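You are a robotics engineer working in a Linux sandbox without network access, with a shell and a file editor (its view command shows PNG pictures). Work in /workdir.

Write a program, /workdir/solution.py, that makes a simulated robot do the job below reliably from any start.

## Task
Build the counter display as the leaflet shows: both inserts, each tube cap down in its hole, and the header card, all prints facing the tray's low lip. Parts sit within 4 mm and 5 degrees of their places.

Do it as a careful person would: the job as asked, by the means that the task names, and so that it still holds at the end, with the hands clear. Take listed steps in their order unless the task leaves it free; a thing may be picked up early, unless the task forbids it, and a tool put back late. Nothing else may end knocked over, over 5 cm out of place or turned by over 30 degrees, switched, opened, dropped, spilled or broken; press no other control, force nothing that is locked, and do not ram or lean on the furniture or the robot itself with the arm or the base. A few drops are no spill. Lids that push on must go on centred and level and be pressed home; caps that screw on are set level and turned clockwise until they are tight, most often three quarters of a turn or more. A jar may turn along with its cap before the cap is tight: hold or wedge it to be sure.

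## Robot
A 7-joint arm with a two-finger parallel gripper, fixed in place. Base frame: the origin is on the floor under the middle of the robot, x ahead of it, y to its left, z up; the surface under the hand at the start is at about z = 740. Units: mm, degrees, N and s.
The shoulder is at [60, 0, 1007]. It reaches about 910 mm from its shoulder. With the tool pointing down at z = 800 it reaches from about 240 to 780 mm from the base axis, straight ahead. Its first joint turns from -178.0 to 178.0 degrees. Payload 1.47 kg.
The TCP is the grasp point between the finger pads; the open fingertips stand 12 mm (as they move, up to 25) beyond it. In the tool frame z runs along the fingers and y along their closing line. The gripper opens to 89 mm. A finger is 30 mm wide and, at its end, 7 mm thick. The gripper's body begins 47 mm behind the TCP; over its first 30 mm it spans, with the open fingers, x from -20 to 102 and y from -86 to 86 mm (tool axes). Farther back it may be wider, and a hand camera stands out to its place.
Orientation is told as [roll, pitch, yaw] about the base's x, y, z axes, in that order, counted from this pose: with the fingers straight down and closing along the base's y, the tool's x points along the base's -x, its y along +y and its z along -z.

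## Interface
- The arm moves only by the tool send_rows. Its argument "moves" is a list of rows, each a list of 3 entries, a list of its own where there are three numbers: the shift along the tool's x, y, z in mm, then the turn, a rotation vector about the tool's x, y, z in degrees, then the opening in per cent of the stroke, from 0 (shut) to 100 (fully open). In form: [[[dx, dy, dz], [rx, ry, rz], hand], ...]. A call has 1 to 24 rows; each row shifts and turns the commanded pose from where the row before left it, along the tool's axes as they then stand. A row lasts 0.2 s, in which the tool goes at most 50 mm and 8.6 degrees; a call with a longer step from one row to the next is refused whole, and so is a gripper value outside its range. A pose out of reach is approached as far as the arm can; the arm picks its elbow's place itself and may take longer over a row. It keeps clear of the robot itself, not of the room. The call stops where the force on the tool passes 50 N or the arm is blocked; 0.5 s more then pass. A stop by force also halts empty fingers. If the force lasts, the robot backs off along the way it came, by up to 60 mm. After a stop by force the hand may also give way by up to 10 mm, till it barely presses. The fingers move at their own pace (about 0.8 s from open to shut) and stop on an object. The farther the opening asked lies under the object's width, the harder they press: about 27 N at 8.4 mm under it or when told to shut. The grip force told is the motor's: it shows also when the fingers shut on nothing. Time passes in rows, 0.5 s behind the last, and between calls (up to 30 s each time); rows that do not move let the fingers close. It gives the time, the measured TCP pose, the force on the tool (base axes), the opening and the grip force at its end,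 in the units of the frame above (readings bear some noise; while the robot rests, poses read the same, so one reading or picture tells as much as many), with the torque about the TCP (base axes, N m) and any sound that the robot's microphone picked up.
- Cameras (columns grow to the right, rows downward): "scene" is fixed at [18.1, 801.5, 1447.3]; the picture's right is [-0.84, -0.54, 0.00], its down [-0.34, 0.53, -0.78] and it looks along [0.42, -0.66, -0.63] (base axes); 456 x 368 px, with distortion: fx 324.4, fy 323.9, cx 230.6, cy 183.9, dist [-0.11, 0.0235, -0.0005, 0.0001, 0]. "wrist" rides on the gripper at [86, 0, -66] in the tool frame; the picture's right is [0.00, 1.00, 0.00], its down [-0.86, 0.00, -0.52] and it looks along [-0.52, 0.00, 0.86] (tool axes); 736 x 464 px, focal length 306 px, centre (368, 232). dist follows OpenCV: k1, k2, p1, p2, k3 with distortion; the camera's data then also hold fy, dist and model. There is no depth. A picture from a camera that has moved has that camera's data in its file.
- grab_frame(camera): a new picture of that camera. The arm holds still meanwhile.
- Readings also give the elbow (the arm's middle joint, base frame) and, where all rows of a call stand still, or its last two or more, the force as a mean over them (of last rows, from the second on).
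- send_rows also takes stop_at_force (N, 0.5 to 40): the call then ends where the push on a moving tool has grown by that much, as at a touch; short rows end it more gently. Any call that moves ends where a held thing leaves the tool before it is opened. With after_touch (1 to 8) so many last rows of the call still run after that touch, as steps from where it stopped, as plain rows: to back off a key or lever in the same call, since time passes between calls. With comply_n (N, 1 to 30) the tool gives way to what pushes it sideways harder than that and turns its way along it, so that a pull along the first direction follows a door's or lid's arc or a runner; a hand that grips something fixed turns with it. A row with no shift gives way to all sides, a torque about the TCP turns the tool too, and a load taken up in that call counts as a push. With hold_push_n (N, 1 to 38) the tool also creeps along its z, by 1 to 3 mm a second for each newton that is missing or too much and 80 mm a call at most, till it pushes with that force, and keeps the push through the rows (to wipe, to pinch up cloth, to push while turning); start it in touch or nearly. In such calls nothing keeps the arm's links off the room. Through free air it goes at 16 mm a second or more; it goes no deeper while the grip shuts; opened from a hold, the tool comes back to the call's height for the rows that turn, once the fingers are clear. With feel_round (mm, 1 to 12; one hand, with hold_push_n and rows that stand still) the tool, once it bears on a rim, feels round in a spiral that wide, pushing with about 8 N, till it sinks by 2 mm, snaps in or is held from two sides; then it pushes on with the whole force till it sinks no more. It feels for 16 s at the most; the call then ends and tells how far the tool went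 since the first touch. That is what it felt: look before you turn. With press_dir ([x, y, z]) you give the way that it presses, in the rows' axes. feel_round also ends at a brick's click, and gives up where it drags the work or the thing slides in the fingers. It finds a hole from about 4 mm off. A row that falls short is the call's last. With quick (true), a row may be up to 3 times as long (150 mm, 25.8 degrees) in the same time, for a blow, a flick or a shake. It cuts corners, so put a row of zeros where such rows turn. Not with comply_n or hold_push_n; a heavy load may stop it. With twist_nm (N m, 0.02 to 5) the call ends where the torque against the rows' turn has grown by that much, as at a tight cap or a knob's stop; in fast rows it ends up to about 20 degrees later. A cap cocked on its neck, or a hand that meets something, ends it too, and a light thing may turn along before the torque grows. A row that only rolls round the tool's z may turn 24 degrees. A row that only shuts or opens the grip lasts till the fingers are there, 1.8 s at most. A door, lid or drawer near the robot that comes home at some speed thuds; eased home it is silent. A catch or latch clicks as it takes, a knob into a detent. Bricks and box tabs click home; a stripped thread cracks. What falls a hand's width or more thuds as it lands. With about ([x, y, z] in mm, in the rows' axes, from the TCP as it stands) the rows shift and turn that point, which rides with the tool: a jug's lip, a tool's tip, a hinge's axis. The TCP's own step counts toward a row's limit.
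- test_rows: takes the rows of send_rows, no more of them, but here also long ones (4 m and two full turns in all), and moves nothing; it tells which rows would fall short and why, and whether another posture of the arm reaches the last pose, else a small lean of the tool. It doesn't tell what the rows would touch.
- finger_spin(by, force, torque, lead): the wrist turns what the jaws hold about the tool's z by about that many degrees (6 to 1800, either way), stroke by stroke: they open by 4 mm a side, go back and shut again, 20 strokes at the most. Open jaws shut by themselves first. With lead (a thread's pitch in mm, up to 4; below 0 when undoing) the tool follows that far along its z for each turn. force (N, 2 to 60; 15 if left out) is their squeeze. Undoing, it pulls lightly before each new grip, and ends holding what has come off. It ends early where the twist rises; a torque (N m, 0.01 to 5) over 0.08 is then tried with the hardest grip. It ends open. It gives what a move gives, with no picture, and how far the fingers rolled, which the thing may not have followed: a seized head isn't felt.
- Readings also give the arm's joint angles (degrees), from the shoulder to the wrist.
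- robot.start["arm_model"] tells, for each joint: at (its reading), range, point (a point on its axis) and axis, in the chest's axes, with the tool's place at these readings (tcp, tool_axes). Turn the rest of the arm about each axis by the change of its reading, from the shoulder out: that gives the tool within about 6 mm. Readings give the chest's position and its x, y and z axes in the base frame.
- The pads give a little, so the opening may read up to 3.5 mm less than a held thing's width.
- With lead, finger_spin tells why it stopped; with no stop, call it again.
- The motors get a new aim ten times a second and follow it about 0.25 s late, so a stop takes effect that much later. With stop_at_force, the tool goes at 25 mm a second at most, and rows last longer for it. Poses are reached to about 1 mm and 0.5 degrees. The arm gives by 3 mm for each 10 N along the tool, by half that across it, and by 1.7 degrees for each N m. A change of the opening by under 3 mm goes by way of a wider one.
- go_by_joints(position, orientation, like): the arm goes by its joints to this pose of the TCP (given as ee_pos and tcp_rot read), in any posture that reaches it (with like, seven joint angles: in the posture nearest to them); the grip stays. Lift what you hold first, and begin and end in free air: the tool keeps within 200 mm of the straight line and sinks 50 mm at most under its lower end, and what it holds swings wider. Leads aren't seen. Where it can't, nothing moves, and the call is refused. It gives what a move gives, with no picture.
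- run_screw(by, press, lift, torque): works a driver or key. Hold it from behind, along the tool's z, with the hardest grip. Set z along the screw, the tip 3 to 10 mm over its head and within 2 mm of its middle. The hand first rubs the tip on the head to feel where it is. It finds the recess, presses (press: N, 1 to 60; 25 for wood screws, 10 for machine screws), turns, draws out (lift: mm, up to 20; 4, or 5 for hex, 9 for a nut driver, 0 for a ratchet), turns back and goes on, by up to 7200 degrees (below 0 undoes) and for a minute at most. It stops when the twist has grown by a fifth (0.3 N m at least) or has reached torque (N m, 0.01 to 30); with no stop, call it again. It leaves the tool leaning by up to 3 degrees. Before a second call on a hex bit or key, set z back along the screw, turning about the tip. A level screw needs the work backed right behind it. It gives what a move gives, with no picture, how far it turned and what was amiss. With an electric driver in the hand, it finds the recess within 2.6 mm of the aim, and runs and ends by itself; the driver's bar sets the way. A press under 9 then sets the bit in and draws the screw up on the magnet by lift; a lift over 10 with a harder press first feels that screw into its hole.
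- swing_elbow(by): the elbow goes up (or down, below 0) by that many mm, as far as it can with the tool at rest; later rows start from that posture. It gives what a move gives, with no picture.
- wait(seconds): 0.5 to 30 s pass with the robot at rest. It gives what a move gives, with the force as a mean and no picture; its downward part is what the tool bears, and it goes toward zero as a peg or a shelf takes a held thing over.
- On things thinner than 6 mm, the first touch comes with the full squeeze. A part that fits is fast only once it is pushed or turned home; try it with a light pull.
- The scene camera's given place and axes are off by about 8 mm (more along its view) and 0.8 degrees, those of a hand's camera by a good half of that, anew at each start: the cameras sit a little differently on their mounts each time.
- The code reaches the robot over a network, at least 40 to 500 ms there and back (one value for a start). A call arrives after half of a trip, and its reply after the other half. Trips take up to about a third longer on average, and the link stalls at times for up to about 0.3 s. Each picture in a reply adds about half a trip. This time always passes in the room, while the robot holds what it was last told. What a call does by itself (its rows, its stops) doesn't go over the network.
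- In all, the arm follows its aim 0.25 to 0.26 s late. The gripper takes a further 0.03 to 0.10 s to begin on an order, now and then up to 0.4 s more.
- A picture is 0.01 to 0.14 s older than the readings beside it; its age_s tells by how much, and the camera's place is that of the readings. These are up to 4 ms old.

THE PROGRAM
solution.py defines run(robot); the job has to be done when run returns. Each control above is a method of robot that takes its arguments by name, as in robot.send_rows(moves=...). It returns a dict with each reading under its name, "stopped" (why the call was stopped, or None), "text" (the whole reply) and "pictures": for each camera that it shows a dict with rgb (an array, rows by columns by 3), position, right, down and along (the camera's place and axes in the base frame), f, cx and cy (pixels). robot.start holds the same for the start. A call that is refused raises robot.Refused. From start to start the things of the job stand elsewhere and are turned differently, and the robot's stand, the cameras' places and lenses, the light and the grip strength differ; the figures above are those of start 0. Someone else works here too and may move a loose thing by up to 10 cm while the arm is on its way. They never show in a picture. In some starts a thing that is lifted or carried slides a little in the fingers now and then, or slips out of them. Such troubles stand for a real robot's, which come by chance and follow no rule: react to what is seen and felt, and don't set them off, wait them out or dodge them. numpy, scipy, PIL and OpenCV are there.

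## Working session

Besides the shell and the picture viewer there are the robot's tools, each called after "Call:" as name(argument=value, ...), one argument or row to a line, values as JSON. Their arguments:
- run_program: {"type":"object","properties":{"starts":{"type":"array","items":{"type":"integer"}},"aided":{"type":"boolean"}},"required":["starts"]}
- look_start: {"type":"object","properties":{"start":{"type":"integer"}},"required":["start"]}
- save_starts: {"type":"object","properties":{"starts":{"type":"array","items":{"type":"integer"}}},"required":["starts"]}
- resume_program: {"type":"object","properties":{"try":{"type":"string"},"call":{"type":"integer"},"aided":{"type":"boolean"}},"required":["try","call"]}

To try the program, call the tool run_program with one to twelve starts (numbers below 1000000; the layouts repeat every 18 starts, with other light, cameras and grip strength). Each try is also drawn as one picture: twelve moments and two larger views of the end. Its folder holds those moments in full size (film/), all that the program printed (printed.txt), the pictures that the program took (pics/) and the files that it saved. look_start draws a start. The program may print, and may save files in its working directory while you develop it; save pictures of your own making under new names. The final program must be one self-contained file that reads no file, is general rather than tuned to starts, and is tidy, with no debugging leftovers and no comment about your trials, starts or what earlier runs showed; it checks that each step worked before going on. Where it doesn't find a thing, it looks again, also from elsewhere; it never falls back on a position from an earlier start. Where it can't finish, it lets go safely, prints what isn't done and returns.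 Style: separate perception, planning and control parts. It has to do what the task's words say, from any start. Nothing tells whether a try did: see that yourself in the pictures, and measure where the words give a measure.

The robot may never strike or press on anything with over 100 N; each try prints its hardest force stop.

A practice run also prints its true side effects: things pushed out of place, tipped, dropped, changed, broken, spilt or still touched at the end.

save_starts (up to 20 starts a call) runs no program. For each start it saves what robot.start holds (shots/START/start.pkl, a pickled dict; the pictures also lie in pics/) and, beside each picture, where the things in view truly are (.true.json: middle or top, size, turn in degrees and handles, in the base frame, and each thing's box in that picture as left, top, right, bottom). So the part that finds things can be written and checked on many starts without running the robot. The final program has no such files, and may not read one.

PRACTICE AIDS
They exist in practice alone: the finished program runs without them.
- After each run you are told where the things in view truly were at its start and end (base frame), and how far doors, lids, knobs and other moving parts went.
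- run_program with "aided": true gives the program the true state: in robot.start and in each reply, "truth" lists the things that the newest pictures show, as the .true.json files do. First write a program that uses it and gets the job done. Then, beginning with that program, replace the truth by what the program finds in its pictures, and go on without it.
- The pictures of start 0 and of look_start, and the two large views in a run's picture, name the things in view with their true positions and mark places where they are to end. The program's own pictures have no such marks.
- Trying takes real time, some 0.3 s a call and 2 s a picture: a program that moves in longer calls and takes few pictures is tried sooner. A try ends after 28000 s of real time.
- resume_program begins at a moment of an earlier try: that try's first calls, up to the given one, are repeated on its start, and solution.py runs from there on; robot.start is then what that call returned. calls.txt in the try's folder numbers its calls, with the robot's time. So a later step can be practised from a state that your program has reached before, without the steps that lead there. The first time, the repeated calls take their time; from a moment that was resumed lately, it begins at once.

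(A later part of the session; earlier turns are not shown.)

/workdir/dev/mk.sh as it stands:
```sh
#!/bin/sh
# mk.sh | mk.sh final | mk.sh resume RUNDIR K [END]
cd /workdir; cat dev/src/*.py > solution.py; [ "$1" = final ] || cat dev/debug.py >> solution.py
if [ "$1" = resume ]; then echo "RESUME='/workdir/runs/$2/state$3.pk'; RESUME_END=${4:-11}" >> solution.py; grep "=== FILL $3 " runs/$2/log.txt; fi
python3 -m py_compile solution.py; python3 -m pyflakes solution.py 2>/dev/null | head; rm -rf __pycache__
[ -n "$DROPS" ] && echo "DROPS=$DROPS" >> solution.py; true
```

```bash
cd /workdir; cat dev/t1.py; echo ------; cat dev/t13.py; echo ------; cat dev/t3.py; echo -----; cat dev/t14.py; echo ----; cat dev/lg.sh; echo; cat dev/pt.py; ls runs shots
```

```text
exec(open('/workdir/dev/pt.py').read())
F=lambda e:str(np.round(e).astype(int).tolist()).replace(' ','')
for run in RUNS[int(sys.argv[1]):int(sys.argv[2])]:
    eye=Eye(); t0=time.time()
    views,T=load(sorted(glob.glob(run+'/s?.pkl')),eye)
    W=stock_of(eye,views)
    print(run[-7:],len(W),F(twist_between(np.eye(4),eye.mount)[:3]),end=' ')
    for t in W:
        if t.kind in('tin','block'): continue
        print(t.kind[:3]+F(err(t,T)),'%d/%d'%(100*eye.shows(views,t),100*eye.fit(views,t,resting_freedom(t),[o for o in W if o is not t],(2,)).share),end=' ')
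    print('t %.1f'%(time.time()-t0))
    pickle.dump((eye.mount,[(t.kind,t.pose,t.rest) for t in W]),open(run+'/stock.pk','wb'))
------
exec(open('/workdir/dev/pt.py').read())
for run in RUNS[int(sys.argv[1]):int(sys.argv[2])]:
    eye=Eye(); views,T=load(sorted(glob.glob(run+'/s?.pkl')),eye); W=stock_of(eye,views)
    r=[(eye.fit(masked(views,[o for o in W if o is not t and o.kind!='block']),t,resting_freedom(t),[o for o in W if o is not t],(2,)),t) for t in W if t.kind in PARTS]
    f,t=min(r,key=lambda x:x[0].count); g,u=min(r,key=lambda x:x[0].share)
    print(run[-2:],len(r),t.kind,f.count,u.kind,'%.2f'%g.share,'like %.2f'%min(eye.shows(views,t) for _,t in r),'maxerr',np.max([np.abs(err(t,T)) for _,t in r],0).round(),end=' | ')
------
exec(open('/workdir/dev/pt.py').read())
kin=Kinematics((60,0,1007)); ST=[]
def desc(m):
    g=m.grasp; z=g.pose[:3,2]; s=''
    if m.thing.kind=='card': s=' cam%d'%abs(placed(inverse(g.hold), CAMERA_AT[None])[0, 0])
    return '%s>%s c%d/%d/%d tilt%d'%(m.thing.rest[0],m.target.rest[0],g.cost,m.pick.cost,m.put.cost,np.degrees(np.arccos(np.clip(-z[2],-1,1))))+s
for run in RUNS[int(sys.argv[1]):int(sys.argv[2])]:
    eye=Eye(); W=[Thing(*w) for w in pickle.load(open(run+'/stock.pk','rb'))[1]]
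    P=Planner(kin,eye,W); P.mark_ground(); t0=time.time()
    one=lambda k:[t for t in W if t.kind==k][0]
    q=kin.posture(P.survey_poses()[-1]); out=[]
    def do(th,place):
        global q
        goals=place.goals()
        for i in range(4):
            t1=time.time(); m=P.next_move(th,goals); t1=time.time()-t1
            if m is None: out.append('FAIL '+th.kind+str(th.middle.round())); th.pose,th.rest=goals[0][1].pose,'built'; return
            r1=P.space(m.grasp.opening).route(q,m.pick.before)
            r2=P.space(m.grasp.width,th,m.grasp.hold,without=[th]).route(m.pick.before,m.put.before)
            if r2 is not None:
                js=np.vstack([kin.between(a,b,16) for a,b in zip(r2,r2[1:])]); ps=kin.forward(js)[0]@m.grasp.hold
                mid=placed(ps,th.shape.middle[None])[:,0]; ins=np.array([cv2.pointPolygonTest(P.ground,tuple(p[:2]),True) for p in mid])
                low=placed(ps,th.shape.corners)[...,2].min(1)-740
                loc=placed(inverse(tray.pose),mid); over=(np.abs(loc[:,0])<125)&(np.abs(loc[:,1])<90)
                ST.append((th.kind[-4:]+m.target.rest[0],ins.min()-min(ins[0],ins[-1],20),low.max(),np.linalg.norm(np.diff(mid,axis=0),axis=1).sum(),np.linalg.norm(np.diff(mid,axis=0),axis=1)[over[1:]].sum()))
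            if r1 is None or r2 is None: out.append('NOROUTE %s %s'%(r1 is None,r2 is None))
            if not th.is_tube or m.target.rest=='lying' or m.grasp.cost>25 or t1>4: out.append(th.kind[:4]+' '+desc(m)+(' n%d'%len(r2) if r2 is not None else '')+(' T%.0f'%t1 if t1>4 else ''))
            if th.kind=='low insert' and m.target.rest=='built':
                pp=m.target.pose@inverse(m.grasp.hold); st=P.parting(th,pp,m.grasp); out.append('TIP%d j4=%d'%(round(apart(pp,st.pose)[1]),st.before[3]))
            if r2 is None: pickle.dump(([(t.kind,t.pose,t.rest) for t in W],W.index(th),m.grasp.width,m.grasp.hold,m.pick.before,m.put.before),open('/tmp/nr.pk','wb'))
            th.pose,th.rest=m.target.pose,m.target.rest
            q=kin.posture(shifted(m.put.pose,m.put.way),m.put.before)
            if th.rest=='built':
                th.pose=goals[0][1].pose
                if th.kind=='low insert' and not any(P.touch_station(th.pose[:3,3]+32*UP,heading(th.pose)+a,20) for a in (0,180)): out.append('NOPRESS')
                return
        out.append('LOOP')
    tray=one('tray'); places=display_places(P,tray,{k:one(k) for k in INSERT_HEIGHTS})
    for th in [t for t in W if t.is_tube]:
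        m=P.clearing_move(th,finished_display(P,tray))
        if m: out.append('CLEAR '+th.kind[:4]+' '+desc(m)); th.pose=m.target.pose
    for place in places:
        c=[t for t in W if t.kind==place.kind and t.rest!='built']
        do(min(c,key=lambda t:np.linalg.norm(t.middle[:2]-[60,0])),place)
    print(int(run.split('start')[1])%18,'t %.0f'%(time.time()-t0),'tray',tray.middle[:2].round(),round(heading(tray.pose)),' | '.join(out),flush=True)
for k in sorted({s[0] for s in ST}):
    a=np.array([s[1:] for s in ST if s[0]==k]); print('STAT',k,len(a),'outside',np.sort(a[:,0])[:6].round(),'height',np.percentile(a[:,1],[50,90,100]).round(),'len %d over %d'%tuple(a[:,2:].mean(0)))
-----
# card moves on the layouts and on perturbed ones
exec(open('/workdir/dev/pt.py').read())
kin=Kinematics((60,0,1007)); rng=np.random.default_rng(0); bad=tot=blind=0
for run in RUNS:
    out=[]
    for rep in range(int(sys.argv[1])):
        eye=Eye(); W=[Thing(*w) for w in pickle.load(open(run+'/stock.pk','rb'))[1]]
        P=Planner(kin,eye,W); P.mark_ground(); one=lambda k:[t for t in W if t.kind==k][0]
        tray,card=one('tray'),one('card')
        if rep:
            tray.pose=shifted(tray.pose,np.r_[rng.uniform(-30,30,2),0])@frame(yaw=rng.uniform(-15,15))
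            card.pose=nudged(card,np.r_[rng.uniform(-15,15,2),0,0,0,rng.uniform(-15,15)]); one('block').pose=block_of(card).pose
        W[:]=[t for t in W if not t.is_tube and 'insert' not in t.kind]+finished_display(P,tray)
        place=Place('card',tray,frame((0,SLOT_MIDDLE,4)),34); t0=time.time(); m=P.next_move(card,place.goals()); tot+=1
        if m is None: out.append('FAIL'); bad+=1; continue
        g=m.grasp; c=leading_corner(g.hold); s=c[:3,3]-CAMERA_AT; b=s@c[:3,0]>-12 or s[0]>0.05*s[2]; blind+=b
        j=kin.posture(raised(tipped(m.put.pose,g.hold,3),42),m.put.before)
        out.append('c%d/%d/%d j%d,%d%s'%(g.cost,m.pick.cost,m.put.cost,m.pick.before[3],j[3],' BLIND'*int(b)))
    print(int(run.split('start')[1])%18,'card',card.middle[:2].round(),round(heading(card.pose)),'t%.0f'%(time.time()-t0),' | '.join(out),flush=True)
print(bad,blind,tot)
----
#!/bin/sh
# usage: lg.sh RUN [grep-pattern]
if [ -d /workdir/runs/$1 ]; then L=/workdir/runs/$1; else L=$(ls -d /workdir/runs/$1*); fi
for d in $L; do echo "## $d"; cut -c1-${W:-150} $d/log.txt | grep -v '^  File\|^    [a-z~]' | grep -E "${2:-.}"; done

import pickle,glob,sys,time
for f in ('a_head','b_parts','c_see','d_stock','e_plan'): exec(open(f'/workdir/dev/src/{f}.py').read())
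_Eye=Eye
NOM=np.array([[0,-np.cos(np.radians(31)),-np.sin(np.radians(31)),86],[1,0,0,0],[0,-np.sin(np.radians(31)),np.cos(np.radians(31)),-66],[0,0,0,1.]])
def Eye():
    return _Eye(dict(position=NOM[:3,3],right=NOM[:3,0],down=NOM[:3,1],along=NOM[:3,2]),np.eye(4))
def toolof(d): r=d['rot']; return frame(d['ee'],r[2],r[1],r[0])@np.diag([-1.,1,-1,1])
np.set_printoptions(precision=2,suppress=True,linewidth=170)
NAMES={'display tray':'tray','tall display insert':'tall insert','low display insert':'low insert','header card':'card','body cream travel tube':'cream tube','foot balm travel tube':'pink tube','hand cream travel tube':'green tube','display leaflet':'leaflet','slotted block':'block'}
def load(files,eye):
    views=[];T={}
    for f in files:
        d=pickle.load(open(f,'rb')); views.append(View(d['pic'],toolof(d),eye)); views[-1].d=d
        for t in d['truth'] or []: T[(t['name'],tuple(t['centre']))]=t
    return views,[dict(t,kind=NAMES.get(t['name'],t['name'])) for t in T.values()]
def err(th,T):
    m=th.middle
    if th.kind=='leaflet': m=placed(th.pose,np.array([[0,96.5,132.]]))[0]
    c=[t for t in T if t['kind']==th.kind]
    if not c: return np.r_[m[:2],0]
    t=min(c,key=lambda t:np.linalg.norm(t['centre']-m)); dy=wrapped(heading(th.pose)-t['yaw'])
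    if 'insert' in th.kind: dy=(dy+90)%180-90
    return np.r_[(m-t['centre'])[:2],dy]
def draw(view,things,scale=1,reach=None):
    im=cv2.resize(np.clip(view.rgb,0,255).astype(np.uint8)[:,:,::-1],None,fx=scale,fy=scale,interpolation=cv2.INTER_CUBIC)
    m=cv2.resize((~view.open).astype(np.uint8),None,fx=scale,fy=scale,interpolation=cv2.INTER_NEAREST)>0
    im[m]=im[m]//2+np.uint8([60,0,0])
    for th in things:
        for line in [silhouette(view,th)]+[rim_line(view,th,r) for r in th.shape.rims]:
            for u in view.project(placed(th.pose,line[0])): cv2.circle(im,tuple(((u+.5)*scale).astype(int)),0 if scale<2 else 1,(0,0,255),-1)
        if reach:
            for e in edges_of(view,th,reach,[o for o in things if o is not th]):
                for u in e.pixels: cv2.circle(im,tuple(((u+.5)*scale).astype(int)),0 if scale<2 else 1,(0,255,0),-1)
    return im
RUNS=sorted(glob.glob('/workdir/runs/009_*')+glob.glob('/workdir/runs/010_*'))
def topdown(W,title='',sc=0.55,extra=()):
    im=np.full((int(800*sc),int(1200*sc),3),235,np.uint8)
    f=lambda P:np.c_[(700-P[:,1])*sc,(950-P[:,0])*sc].astype(np.int32)
    col={'tray':(30,50,90),'card':(0,0,0),'block':(160,160,160),'leaflet':(255,200,200),'tin':(200,80,0),'tall insert':(60,140,190),'low insert':(110,190,230),'cream tube':(120,200,200),'pink tube':(160,110,240),'green tube':(80,160,60)}
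    for t in sorted(W,key=lambda t:(t.kind!='leaflet',t.kind!='tray')):
        cv2.fillConvexPoly(im,cv2.convexHull(f(placed(t.pose,t.shape.corners))),col[t.kind])
        if t.is_tube: cv2.circle(im,tuple(f(placed(t.pose,np.array([[0,0,8.]])))[0]),3,(0,0,0),-1)
        if t.kind=='tray': cv2.polylines(im,[f(placed(t.pose,np.array([[-99,60,0],[99,60,0.]])))],0,(0,0,255),2)
    for r in (320,690): cv2.circle(im,tuple(f(np.array([[60,0.]]))[0]),int(r*sc),(200,200,200),1)
    for P in extra:
        for u in f(P): cv2.circle(im,tuple(u),1,(0,0,255),-1)
    cv2.putText(im,title,(4,16),0,0.55,(0,0,0),1); return im
def shot(f,eye=None):
    d=pickle.load(open(f,'rb')); p=d['pic']; p['rgb']=cv2.imdecode(p['png'],1)
    if eye is None:
        eye=Eye(); eye.mount,eye.table,eye.grey=d['mount'],d['table'],d['grey']; eye.given=d.get('given',NOM)
    v=View(p,d['tool'],eye); v.d=d; v.things=[Thing(*t) for t in d['things']]
    for t in v.things:
        if t.rest=='held': t.pose=d['tool']@d['hold']
    v.truth=d['truth']; v.held=next((t for t in v.things if t.rest=='held'),None)
    v.get=lambda k:[t for t in v.things if t.kind==k][0]
    return v
runs:
002_start1
003_start0
004_start0
005_start0
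005_start16
005_start5
006_start0
007_start0
008_start0
009_start19
009_start20
009_start21
009_start22
009_start24
009_start25
009_start26
009_start27
009_start28
010_start18
010_start23
010_start29
010_start30
010_start31
010_start32
010_start33
010_start34
010_start35
011_start0
012_start0
013_start0
014_start0
015_start0
016_start0
017_start0
018_start0
019_start0
020_start16
021_start1
021_start16
022_start16
023_start1
023_start38
023_start39
023_start40
024_start1
024_start40
025_start36
025_start41
025_start42
025_start43
025_start44
026_start38
027_start38
028_start38
029_start38
030_start45
030_start46
030_start47
030_start48
030_start49
030_start50
031_start37
031_start48
031_start50
031_start51
031_start52
031_start53

shots:
0
1
10
11
12
13
14
15
16
17
2
3
4
5
6
7
8
9
```

```bash
cd /workdir; (python3 dev/t13.py 0 9 > /tmp/a13.txt 2>&1; python3 dev/t3.py 0 9 > /tmp/a3.txt 2>&1) & (python3 dev/t13.py 9 18 > /tmp/b13.txt 2>&1; python3 dev/t3.py 9 18 > /tmp/b3.txt 2>&1); wait; cat /tmp/a13.txt /tmp/b13.txt | tr '|' '\n'; cat /tmp/a3.txt /tmp/b3.txt | cut -c1-260
```

```text
19 12 card 195 cream tube 0.73 like 0.92 maxerr [1. 1. 1.] 
 20 12 cream tube 229 green tube 0.76 like 0.85 maxerr [1. 1. 1.] 
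 21 12 cream tube 72 cream tube 0.58 like 0.89 maxerr [3. 2. 0.] 
 22 12 cream tube 205 cream tube 0.65 like 0.89 maxerr [2. 1. 1.] 
 24 12 cream tube 142 card 0.46 like 0.67 maxerr [3. 7. 1.] 
 25 12 green tube 257 cream tube 0.70 like 0.92 maxerr [2. 1. 1.] 
 26 12 cream tube 205 cream tube 0.72 like 0.92 maxerr [2. 1. 0.] 
 27 12 cream tube 114 cream tube 0.66 like 0.89 maxerr [2. 2. 0.] 
 28 12 cream tube 189 tray 0.54 like 0.91 maxerr [2. 2. 1.] 
 18 12 cream tube 193 cream tube 0.69 like 0.86 maxerr [1. 2. 1.] 
 23 12 cream tube 229 cream tube 0.62 like 0.85 maxerr [2. 2. 1.] 
 29 12 cream tube 221 pink tube 0.78 like 0.90 maxerr [1. 1. 1.] 
 30 12 card 144 cream tube 0.77 like 0.90 maxerr [1. 1. 0.] 
 31 12 cream tube 201 cream tube 0.69 like 0.88 maxerr [3. 3. 1.] 
 32 12 cream tube 63 tray 0.59 like 0.90 maxerr [1. 1. 1.] 
 33 12 pink tube 212 tray 0.63 like 0.93 maxerr [1. 2. 1.] 
 34 12 cream tube 263 cream tube 0.74 like 0.89 maxerr [2. 2. 1.] 
 35 12 card 154 cream tube 0.73 like 0.89 maxerr [2. 2. 1.] 
 1 t 9 tray [490.  58.] -180 CLEAR pink l>l c0/0/90 tilt0 | tall u>b c0/0/18 tilt0 n2 | low  u>u c72/0/96 tilt12 n2 | low  u>b c0/0/24 tilt0 n2 | TIP16 j4=127 | card u>b c82/3/23 tilt13 cam111 n2
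2 t 18 tray [635.  80.] 100 tall u>u c66/9/114 tilt20 n3 | tall u>b c0/0/6 tilt0 n3 | low  u>b c0/0/6 tilt0 n4 | TIP16 j4=53 | crea l>l c0/0/90 tilt0 n2 | gree l>l c0/14/86 tilt0 n2 | card u>b c10/0/16 tilt1 cam111 n4 T4
3 t 12 tray [624. 217.] -79 tall u>u c132/10/96 tilt17 n3 | tall u>b c0/0/9 tilt0 n3 | low  u>b c16/28/22 tilt0 n3 | TIP16 j4=118 | crea l>l c0/26/136 tilt0 n2 | card u>b c28/0/13 tilt4 cam111 n2
4 t 20 tray [551. 209.] 101 tall u>b c0/0/15 tilt0 n3 | low  u>b c0/0/9 tilt0 n4 | TIP16 j4=77 | crea l>l c0/0/115 tilt0 n2 | gree l>l c0/0/75 tilt0 n2 T5 | card u>b c10/0/16 tilt2 cam111 n4 T5
6 t 38 tray [557. 145.] -112 tall u>b c0/0/13 tilt0 n3 | low  u>b c0/0/9 tilt0 n2 | TIP16 j4=133 | pink l>l c0/0/122 tilt0 n4 T5 | crea l>l c47/0/107 tilt15 n5 T10 | crea l>l c0/0/64 tilt0 n2 T8 | gree l>l c0/9/142 tilt0 n2 | card u>b c10/0/15 tilt2 cam111 n3 
7 t 8 tray [527.  83.] 164 tall u>b c0/0/16 tilt0 n2 | low  u>b c16/2/23 tilt0 n2 | TIP16 j4=102 | card u>b c10/0/20 tilt1 cam111 n2
8 t 35 tray [661.  85.] 88 tall u>u c64/10/198 tilt34 n4 | tall u>b c0/0/13 tilt0 n4 | low  u>b c0/0/7 tilt0 n4 | TIP12 j4=49 | crea l>l c0/0/159 tilt0 n2 T5 | pink l>l c17/0/87 tilt0 n3 | gree l>l c0/0/85 tilt0 n2 | gree l>l c0/0/44 tilt0 n2 | card u>b c10/0/
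9 t 37 tray [517. 210.] 21 tall u>u c30/0/84 tilt20 n3 | tall u>b c0/0/12 tilt0 n3 | low  u>u c30/0/93 tilt20 n2 | low  u>b c0/0/17 tilt0 n3 | TIP16 j4=117 | crea l>l c0/0/151 tilt0 n2 T17 | gree l>l c0/0/64 tilt0 n2 | card u>b c10/0/13 tilt1 cam111 n4 T5
10 t 27 tray [614. 149.] 176 tall u>u c76/22/140 tilt34 n4 | tall u>b c0/0/11 tilt0 n3 | low  u>u c30/0/88 tilt20 n2 | low  u>b c0/0/13 tilt0 n2 | TIP16 j4=86 | crea l>l c0/0/119 tilt0 n2 | gree l>l c0/0/67 tilt0 n2 T7 | pink l>l c0/0/86 tilt0 n2 | card u>b c2
STAT cardb 9 outside [ 23.  50.  56. 106. 137. 147.] height [ 81. 172. 201.] len 362 over 155
STAT sertb 18 outside [24. 28. 73. 74. 79. 79.] height [78. 81. 94.] len 263 over 124
STAT sertu 8 outside [24. 28. 51. 74. 74. 89.] height [ 60. 155. 315.] len 335 over 70
STAT tubeb 72 outside [ 9.  9. 31. 49. 51. 52.] height [ 89. 194. 203.] len 323 over 163
STAT tubel 18 outside [-6. -2.  0.  0.  0.  4.] height [ 70. 123. 237.] len 161 over 0
STAT tubeu 72 outside [-54. -20.  -8.  -6.  -5.  -5.] height [ 70.  80. 195.] len 182 over 5
0 t 12 tray [527. 144.] 89 tall u>b c0/0/15 tilt0 n3 | low  u>b c0/0/9 tilt0 n4 | TIP16 j4=93 | card u>b c10/0/20 tilt2 cam111 n4 T4
5 t 28 tray [498. 143.] -27 tall u>b c0/0/24 tilt0 n2 | low  u>b c0/0/14 tilt0 n4 | TIP16 j4=142 | crea l>l c0/0/99 tilt0 n5 | pink l>l c0/0/105 tilt0 n3 T6 | gree l>l c0/0/105 tilt0 n2 | gree l>l c0/0/85 tilt0 n2 T5 | card u>b c10/0/12 tilt2 cam111 n4 T5
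11 t 30 tray [699.  80.] 91 tall u>b c0/0/13 tilt0 n3 | low  u>b c0/0/10 tilt0 n4 | TIP4 j4=52 | crea l>l c0/13/153 tilt0 n3 T6 | crea l>l c0/0/125 tilt0 n2 | pink l>l c0/0/74 tilt0 n2 | pink l>l c0/0/105 tilt0 n3 T5 | gree l>l c0/0/100 tilt0 n3 | gree l>l c0/
12 t 12 tray [603.  44.] -163 tall u>b c0/0/19 tilt0 n2 | low  u>b c0/0/10 tilt0 n2 | TIP16 j4=111 | pink l>l c0/0/73 tilt0 n2 T4 | card u>b c40/3/11 tilt9 cam122 n3
13 t 27 tray [624. 132.] 4 tall u>u c112/8/138 tilt35 n3 | tall u>b c0/5/7 tilt0 n3 | low  u>b c16/0/17 tilt0 n3 | TIP16 j4=89 | crea l>l c0/0/155 tilt0 n2 | pink l>l c0/0/99 tilt0 n5 T7 | gree l>l c0/0/49 tilt0 n2 | gree l>l c77/15/73 tilt45 n2 | gree l>l c0/
14 t 35 tray [600. 227.] 177 tall u>u c30/0/121 tilt20 n3 | tall u>b c0/0/11 tilt0 n3 | low  u>b c0/0/10 tilt0 n2 | TIP16 j4=78 | pink l>l c0/0/80 tilt0 n2 T11 | crea l>l c45/28/160 tilt45 n2 T7 | gree l>l c0/0/85 tilt0 n2 | card u>b c10/0/10 tilt1 cam111 n2 T
15 t 18 tray [560.   5.] -5 tall u>b c16/19/23 tilt0 n2 | low  u>b c0/0/17 tilt0 n3 | TIP16 j4=118 | pink l>l c0/0/67 tilt0 n2 T7 | card u>b c64/3/18 tilt10 cam111 n4
16 t 35 tray [679. -23.] 3 tall u>b c0/0/13 tilt0 n2 | low  u>b c8/0/12 tilt0 n3 | TIP8 j4=75 | pink l>l c0/0/85 tilt0 n2 T13 | gree l>l c0/0/51 tilt0 n2 | card u>b c30/0/8 tilt8 cam117 n4 T5
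17 t 13 tray [531.  37.] -9 tall u>b c16/0/22 tilt0 n2 | low  u>b c0/0/22 tilt0 n3 | TIP16 j4=128 | card u>b c40/0/34 tilt15 cam151 n4 T4
STAT cardb 9 outside [ 38.  50.  64.  72.  75. 115.] height [165. 210. 210.] len 441 over 207
STAT sertb 18 outside [26. 74. 74. 78. 79. 82.] height [75. 87. 91.] len 302 over 117
STAT sertu 2 outside [26. 75.] height [63. 64. 65.] len 398 over 93
STAT tubeb 72 outside [38. 52. 53. 54. 58. 59.] height [ 97. 198. 217.] len 337 over 158
STAT tubel 22 outside [-12.   0.   0.   0.   0.   0.] height [ 70. 106. 227.] len 156 over 0
STAT tubeu 72 outside [-46.  -8.  -5.  -4.  -2.  -1.] height [ 70.  87. 239.] len 183 over 5
```

```bash
cd /workdir; grep -c "FAIL\|NOROUTE\|LOOP\|NOPRESS" /tmp/a3.txt /tmp/b3.txt; python3 dev/t1.py 4 5; python3 dev/t14.py 2 | cut -c1-150; dev/mk.sh
```

```text
/tmp/a3.txt:0
/tmp/b3.txt:0
start24 15 [3,2,8] lea[-2,-5,1] 95/46 car[-3,1,-1] 67/44 tra[-2,-4,0] 91/49 tal[-1,-6,0] 93/70 low[0,-7,0] 94/77 cre[-2,-2,0] 94/76 cre[-1,-7,0] 94/75 pin[0,-4,-1] 95/74 pin[-3,-2,0] 94/70 pin[1,-5,0] 94/68 gre[-3,-3,0] 94/70 gre[1,-4,0] 91/68 gre[1,-5,0] 92/66 t 20.2
1 card [ 790. -173.] -96 t2 c82/3/23 j48,111 | c82/12/25 j43,112
2 card [ 603. -261.] -113 t8 c10/0/16 j89,100 | c10/0/16 j83,98
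3 card [768. -10.] -100 t3 c28/0/13 j51,54 | c66/16/51 j41,43
4 card [618. -33.] -81 t6 c10/0/16 j96,109 | c10/0/15 j95,108
6 card [ 466. -149.] -87 t7 c10/0/15 j125,97 | c10/0/16 j123,91
7 card [ 719. -160.] -96 t4 c10/0/20 j54,107 | c10/0/21 j51,107
8 card [ 720. -148.] -89 t5 c10/0/20 j55,96 | c10/0/19 j53,93
9 card [608. -67.] -98 t6 c10/0/13 j95,91 | c10/0/13 j97,90
10 card [ 745. -154.] -115 t3 c28/0/13 j52,76 | c46/0/14 j50,80
0 card [ 610. -162.] -144 t7 c10/0/20 j86,124 | c10/0/19 j87,127
5 card [ 488. -117.] -84 t5 c10/0/12 j123,113 | c10/0/11 j124,112
11 card [ 637. -184.] -84 t4 c10/0/15 j81,81 | c10/0/14 j78,83
12 card [ 737. -267.] -61 t1 c40/3/11 j48,59 | c22/9/13 j45,60
13 card [ 699. -144.] -120 t2 c10/0/12 j68,62 | c10/0/20 j66,52
14 card [623. -58.] -84 t3 c10/0/10 j91,75 | c10/0/11 j95,72
15 card [ 752. -227.] -76 t2 c64/3/18 j48,91 | c40/0/22 j51,123
16 card [ 688. -219.] -81 t2 c30/0/8 j58,60 | c10/1/12 j49,64
17 card [ 723. -274.] -42 t2 c40/0/34 j77,137 | c22/19/25 j59,120
0 0 36
```

Call:
run_program(
  starts=[51,52,53,42,43,36],
  aided=true,
)

```text
start 51: the program ran to its end; ended at 1150 s after 641 calls; force stops 0; side effects: none; picture: runs/032_start51/film.png
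truly, at the start (base frame, mm): display tray middle [560.0, 5.0, 759.0], turned -5.0 degrees; tall display insert middle [742.0, 263.0, 767.0], turned 81.0 degrees; low display insert middle [605.0, 349.0, 756.0], turned -83.0 degrees; header card middle [737.0, -214.0, 848.0], turned -91.0 degrees; body cream travel tube middle [456.0, 365.0, 748.0], turned -84.0 degrees; body cream travel tube middle [468.0, -233.0, 748.0], turned -102.0 degrees; foot balm travel tube middle [441.0, 229.0, 748.0], turned -98.0 degrees; foot balm travel tube middle [585.0, -397.0, 748.0], turned -100.0 degrees; foot balm travel tube middle [585.0, -107.0, 748.0], turned -87.0 degrees; hand cream travel tube middle [446.0, 296.0, 748.0], turned -97.0 degrees; hand cream travel tube middle [446.0, -334.0, 748.0], turned -134.0 degrees; hand cream travel tube middle [585.0, 170.0, 748.0], turned -61.0 degrees
truly, at the end (base frame, mm): display tray middle [562.0, 6.0, 759.0], turned -5.0 degrees; tall display insert middle [564.0, 31.0, 771.0], turned 175.0 degrees; low display insert middle [560.0, -26.0, 760.0], turned 175.0 degrees; header card middle [565.0, 62.0, 844.0], turned -5.0 degrees; body cream travel tube middle [541.0, 33.0, 830.0], turned -5.0 degrees; body cream travel tube middle [494.0, 38.0, 830.0], turned -5.0 degrees; foot balm travel tube middle [633.0, 25.0, 830.0], turned -5.0 degrees; foot balm travel tube middle [489.0, -21.0, 808.0], turned -5.0 degrees; foot balm travel tube middle [589.0, 29.0, 830.0], turned -5.0 degrees; hand cream travel tube middle [630.0, -32.0, 808.0], turned -5.0 degrees; hand cream travel tube middle [584.0, -28.0, 808.0], turned -5.0 degrees; hand cream travel tube middle [535.0, -24.0, 808.0], turned -5.0 degrees
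[] troubles 3 finds 2 misfits 0
calls 641 pics 76 sim 1150 real 634 cpu 55  END card [3.3, 0.0, 2.0] rest [2.1, 0.0, 0.0]

start 52: the program ran to its end; ended at 829 s after 584 calls; force stops 0; side effects: none; picture: runs/032_start52/film.png
truly, at the start (base frame, mm): display tray middle [678.0, -25.0, 759.0], turned 3.0 degrees; tall display insert middle [671.0, 323.0, 767.0], turned -98.0 degrees; low display insert middle [573.0, 309.0, 756.0], turned -82.0 degrees; header card middle [684.0, -211.0, 848.0], turned -73.0 degrees; body cream travel tube middle [440.0, 426.0, 748.0], turned -66.0 degrees; body cream travel tube middle [432.0, -179.0, 748.0], turned -83.0 degrees; foot balm travel tube middle [431.0, 282.0, 748.0], turned -86.0 degrees; foot balm travel tube middle [547.0, -367.0, 748.0], turned -60.0 degrees; foot balm travel tube middle [473.0, -45.0, 748.0], turned -46.0 degrees; hand cream travel tube middle [459.0, 350.0, 748.0], turned -92.0 degrees; hand cream travel tube middle [562.0, -163.0, 748.0], turned -117.0 degrees; hand cream travel tube middle [563.0, 91.0, 748.0], turned -74.0 degrees
truly, at the end (base frame, mm): display tray middle [679.0, -25.0, 759.0], turned 3.0 degrees; tall display insert middle [678.0, 1.0, 771.0], turned -177.0 degrees; low display insert middle [681.0, -55.0, 760.0], turned -177.0 degrees; header card middle [677.0, 32.0, 844.0], turned 3.0 degrees; body cream travel tube middle [654.0, 0.0, 830.0], turned 3.0 degrees; body cream travel tube middle [607.0, -4.0, 830.0], turned 3.0 degrees; foot balm travel tube middle [749.0, 5.0, 830.0], turned 3.0 degrees; foot balm travel tube middle [610.0, -59.0, 808.0], turned 3.0 degrees; foot balm travel tube middle [701.0, 2.0,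 830.0], turned 3.0 degrees; hand cream travel tube middle [751.0, -52.0, 808.0], turned 3.0 degrees; hand cream travel tube middle [658.0, -56.0, 808.0], turned 3.0 degrees; hand cream travel tube middle [705.0, -54.0, 808.0], turned 3.0 degrees; display leaflet middle [901.0, 223.0, 873.0], turned -88.0 degrees; slotted block middle [687.0, -211.0, 757.0], turned -73.0 degrees
[] troubles 0 finds 0 misfits 0
calls 584 pics 64 sim 829 real 499 cpu 61  END card [1.9, 0.0, 1.0] rest [1.6, 0.0, 0.0]

start 53: the program ran to its end; ended at 902 s after 571 calls; force stops 0; side effects: none; picture: runs/032_start53/film.png
truly, at the start (base frame, mm): display tray middle [532.0, 38.0, 759.0], turned -10.0 degrees; tall display insert middle [703.0, 347.0, 767.0], turned -111.0 degrees; low display insert middle [749.0, 72.0, 756.0], turned 103.0 degrees; header card middle [722.0, -269.0, 848.0], turned -55.0 degrees; body cream travel tube middle [437.0, 436.0, 748.0], turned -83.0 degrees; body cream travel tube middle [456.0, -178.0, 748.0], turned -95.0 degrees; foot balm travel tube middle [553.0, 284.0, 748.0], turned -87.0 degrees; foot balm travel tube middle [438.0, -346.0, 748.0], turned -101.0 degrees; foot balm travel tube middle [429.0, -104.0, 748.0], turned -86.0 degrees; hand cream travel tube middle [432.0, 318.0, 748.0], turned -80.0 degrees; hand cream travel tube middle [571.0, -288.0, 748.0], turned -113.0 degrees; hand cream travel tube middle [572.0, 208.0, 748.0], turned -87.0 degrees
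truly, at the end (base frame, mm): display tray middle [534.0, 40.0, 759.0], turned -10.0 degrees; tall display insert middle [538.0, 65.0, 771.0], turned -10.0 degrees; low display insert middle [531.0, 9.0, 760.0], turned 170.0 degrees; header card middle [545.0, 100.0, 844.0], turned -10.0 degrees; body cream travel tube middle [515.0, 70.0, 830.0], turned -9.0 degrees; body cream travel tube middle [469.0, 78.0, 830.0], turned -9.0 degrees; foot balm travel tube middle [608.0, 53.0, 830.0], turned -10.0 degrees; foot balm travel tube middle [461.0, 21.0, 808.0], turned -10.0 degrees; foot balm travel tube middle [561.0, 62.0, 830.0], turned -9.0 degrees; hand cream travel tube middle [601.0, -3.0, 808.0], turned -10.0 degrees; hand cream travel tube middle [554.0, 5.0, 808.0], turned -10.0 degrees; hand cream travel tube middle [508.0, 13.0, 808.0], turned -10.0 degrees
[] troubles 2 finds 2 misfits 0
calls 571 pics 72 sim 902 real 493 cpu 49  END card [2.3, 0.0, 2.0] rest [3.0, 1.0, 0.0]

start 42: the program ran to its end; ended at 975 s after 644 calls; force stops 0; side effects: none; picture: runs/032_start42/film.png
truly, at the start (base frame, mm): display tray middle [559.0, 149.0, 759.0], turned -112.0 degrees; tall display insert middle [601.0, 387.0, 767.0], turned 115.0 degrees; low display insert middle [464.0, 401.0, 756.0], turned -105.0 degrees; header card middle [464.0, -135.0, 848.0], turned -90.0 degrees; body cream travel tube middle [432.0, 573.0, 748.0], turned -88.0 degrees; body cream travel tube middle [346.0, -87.0, 748.0], turned -99.0 degrees; foot balm travel tube middle [318.0, 378.0, 748.0], turned -97.0 degrees; foot balm travel tube middle [348.0, -266.0, 748.0], turned -90.0 degrees; foot balm travel tube middle [326.0, 96.0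, 748.0], turned -121.0 degrees; hand cream travel tube middle [322.0, 469.0, 748.0], turned -77.0 degrees; hand cream travel tube middle [359.0, -182.0, 748.0], turned -92.0 degrees; hand cream travel tube middle [317.0, 218.0, 748.0], turned -105.0 degrees; slotted block middle [467.0, -135.0, 757.0], turned -90.0 degrees
truly, at the end (base frame, mm): display tray middle [560.0, 149.0, 759.0], turned -112.0 degrees; tall display insert middle [584.0, 139.0, 771.0], turned 68.0 degrees; low display insert middle [532.0, 161.0, 760.0], turned -112.0 degrees; header card middle [614.0, 127.0, 844.0], turned -112.0 degrees; body cream travel tube middle [611.0, 205.0, 830.0], turned -112.0 degrees; body cream travel tube middle [594.0, 161.0, 830.0], turned -112.0 degrees; foot balm travel tube middle [576.0, 119.0, 830.0], turned -112.0 degrees; foot balm travel tube middle [559.0, 228.0, 808.0], turned -112.0 degrees; foot balm travel tube middle [557.0, 75.0, 830.0], turned -112.0 degrees; hand cream travel tube middle [540.0, 184.0, 808.0], turned -112.0 degrees; hand cream travel tube middle [523.0, 141.0, 808.0], turned -112.0 degrees; hand cream travel tube middle [505.0, 97.0, 808.0], turned -112.0 degrees; display leaflet middle [805.0, 280.0, 873.0], turned -89.0 degrees; slotted block middle [467.0, -135.0, 757.0], turned -90.0 degrees
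[] troubles 1 finds 1 misfits 0
calls 644 pics 71 sim 975 real 588 cpu 87  END card [0.4, 0.0, 0.0] rest [2.5, 0.0, 0.0]

start 43: the program ran to its end; ended at 930 s after 586 calls; force stops 0; side effects: none; picture: runs/032_start43/film.png
truly, at the start (base frame, mm): display tray middle [526.0, 82.0, 759.0], turned 164.0 degrees; tall display insert middle [601.0, 305.0, 767.0], turned -88.0 degrees; low display insert middle [554.0, 538.0, 756.0], turned 98.0 degrees; header card middle [716.0, -153.0, 848.0], turned -91.0 degrees; body cream travel tube middle [405.0, 515.0, 748.0], turned -86.0 degrees; body cream travel tube middle [434.0, -144.0, 748.0], turned -82.0 degrees; foot balm travel tube middle [424.0, 338.0, 748.0], turned -84.0 degrees; foot balm travel tube middle [431.0, -293.0, 748.0], turned -89.0 degrees; foot balm travel tube middle [404.0, -64.0, 748.0], turned -96.0 degrees; hand cream travel tube middle [412.0, 424.0, 748.0], turned -87.0 degrees; hand cream travel tube middle [414.0, -231.0, 748.0], turned -92.0 degrees; hand cream travel tube middle [444.0, 235.0, 748.0], turned -90.0 degrees
truly, at the end (base frame, mm): display tray middle [527.0, 81.0, 759.0], turned 163.0 degrees; tall display insert middle [520.0, 56.0, 771.0], turned 164.0 degrees; low display insert middle [536.0, 110.0, 760.0], turned 164.0 degrees; header card middle [511.0, 27.0, 844.0], turned 163.0 degrees; body cream travel tube middle [588.0, 36.0, 830.0], turned 164.0 degrees; body cream travel tube middle [544.0, 48.0, 830.0], turned 164.0 degrees; foot balm travel tube middle [497.0, 62.0, 830.0], turned 164.0 degrees; foot balm travel tube middle [604.0, 91.0, 808.0], turned 165.0 degrees; foot balm travel tube middle [452.0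, 76.0, 830.0], turned 163.0 degrees; hand cream travel tube middle [515.0, 116.0, 808.0], turned 164.0 degrees; hand cream travel tube middle [560.0, 104.0, 808.0], turned 165.0 degrees; hand cream travel tube middle [469.0, 129.0, 808.0], turned 164.0 degrees; slotted block middle [719.0, -153.0, 757.0], turned -91.0 degrees
[] troubles 1 finds 1 misfits 0
calls 586 pics 67 sim 930 real 516 cpu 46  END card [2.4, 0.0, 2.0] rest [2.7, 2.0, 0.0]

start 36: the program ran to its end; ended at 1276 s after 802 calls; force stops 0; side effects: none; picture: runs/032_start36/film.png
truly, at the start (base frame, mm): display tray middle [526.0, 145.0, 759.0], turned 89.0 degrees; tall display insert middle [532.0, 418.0, 767.0], turned 97.0 degrees; low display insert middle [425.0, 373.0, 756.0], turned -92.0 degrees; header card middle [622.0, -160.0, 848.0], turned -130.0 degrees; body cream travel tube middle [368.0, 531.0, 748.0], turned -82.0 degrees; body cream travel tube middle [312.0, -141.0, 748.0], turned -85.0 degrees; foot balm travel tube middle [309.0, 340.0, 748.0], turned -90.0 degrees; foot balm travel tube middle [406.0, -322.0, 748.0], turned -64.0 degrees; foot balm travel tube middle [370.0, -8.0, 748.0], turned -85.0 degrees; hand cream travel tube middle [321.0, 442.0, 748.0], turned -92.0 degrees; hand cream travel tube middle [323.0, -220.0, 748.0], turned -78.0 degrees; hand cream travel tube middle [288.0, 200.0, 748.0], turned -103.0 degrees
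truly, at the end (base frame, mm): display tray middle [527.0, 143.0, 759.0], turned 89.0 degrees; tall display insert middle [503.0, 144.0, 771.0], turned 88.0 degrees; low display insert middle [558.0, 143.0, 760.0], turned -92.0 degrees; header card middle [468.0, 143.0, 844.0], turned 89.0 degrees; body cream travel tube middle [501.0, 122.0, 830.0], turned 89.0 degrees; body cream travel tube middle [501.0, 74.0, 830.0], turned 77.0 degrees; foot balm travel tube middle [504.0, 215.0, 830.0], turned 89.0 degrees; foot balm travel tube middle [555.0, 72.0, 808.0], turned 89.0 degrees; foot balm travel tube middle [503.0, 167.0, 830.0], turned 89.0 degrees; hand cream travel tube middle [558.0, 167.0, 808.0], turned 89.0 degrees; hand cream travel tube middle [559.0, 213.0, 808.0], turned 88.0 degrees; hand cream travel tube middle [557.0, 120.0, 808.0], turned 88.0 degrees; display leaflet middle [749.0, 293.0, 873.0], turned -81.0 degrees
[] troubles 10 finds 3 misfits 9
calls 802 pics 94 sim 1276 real 760 cpu 81  END card [1.1, 0.0, 0.0] rest [2.1, 12.0, 0.0]
```

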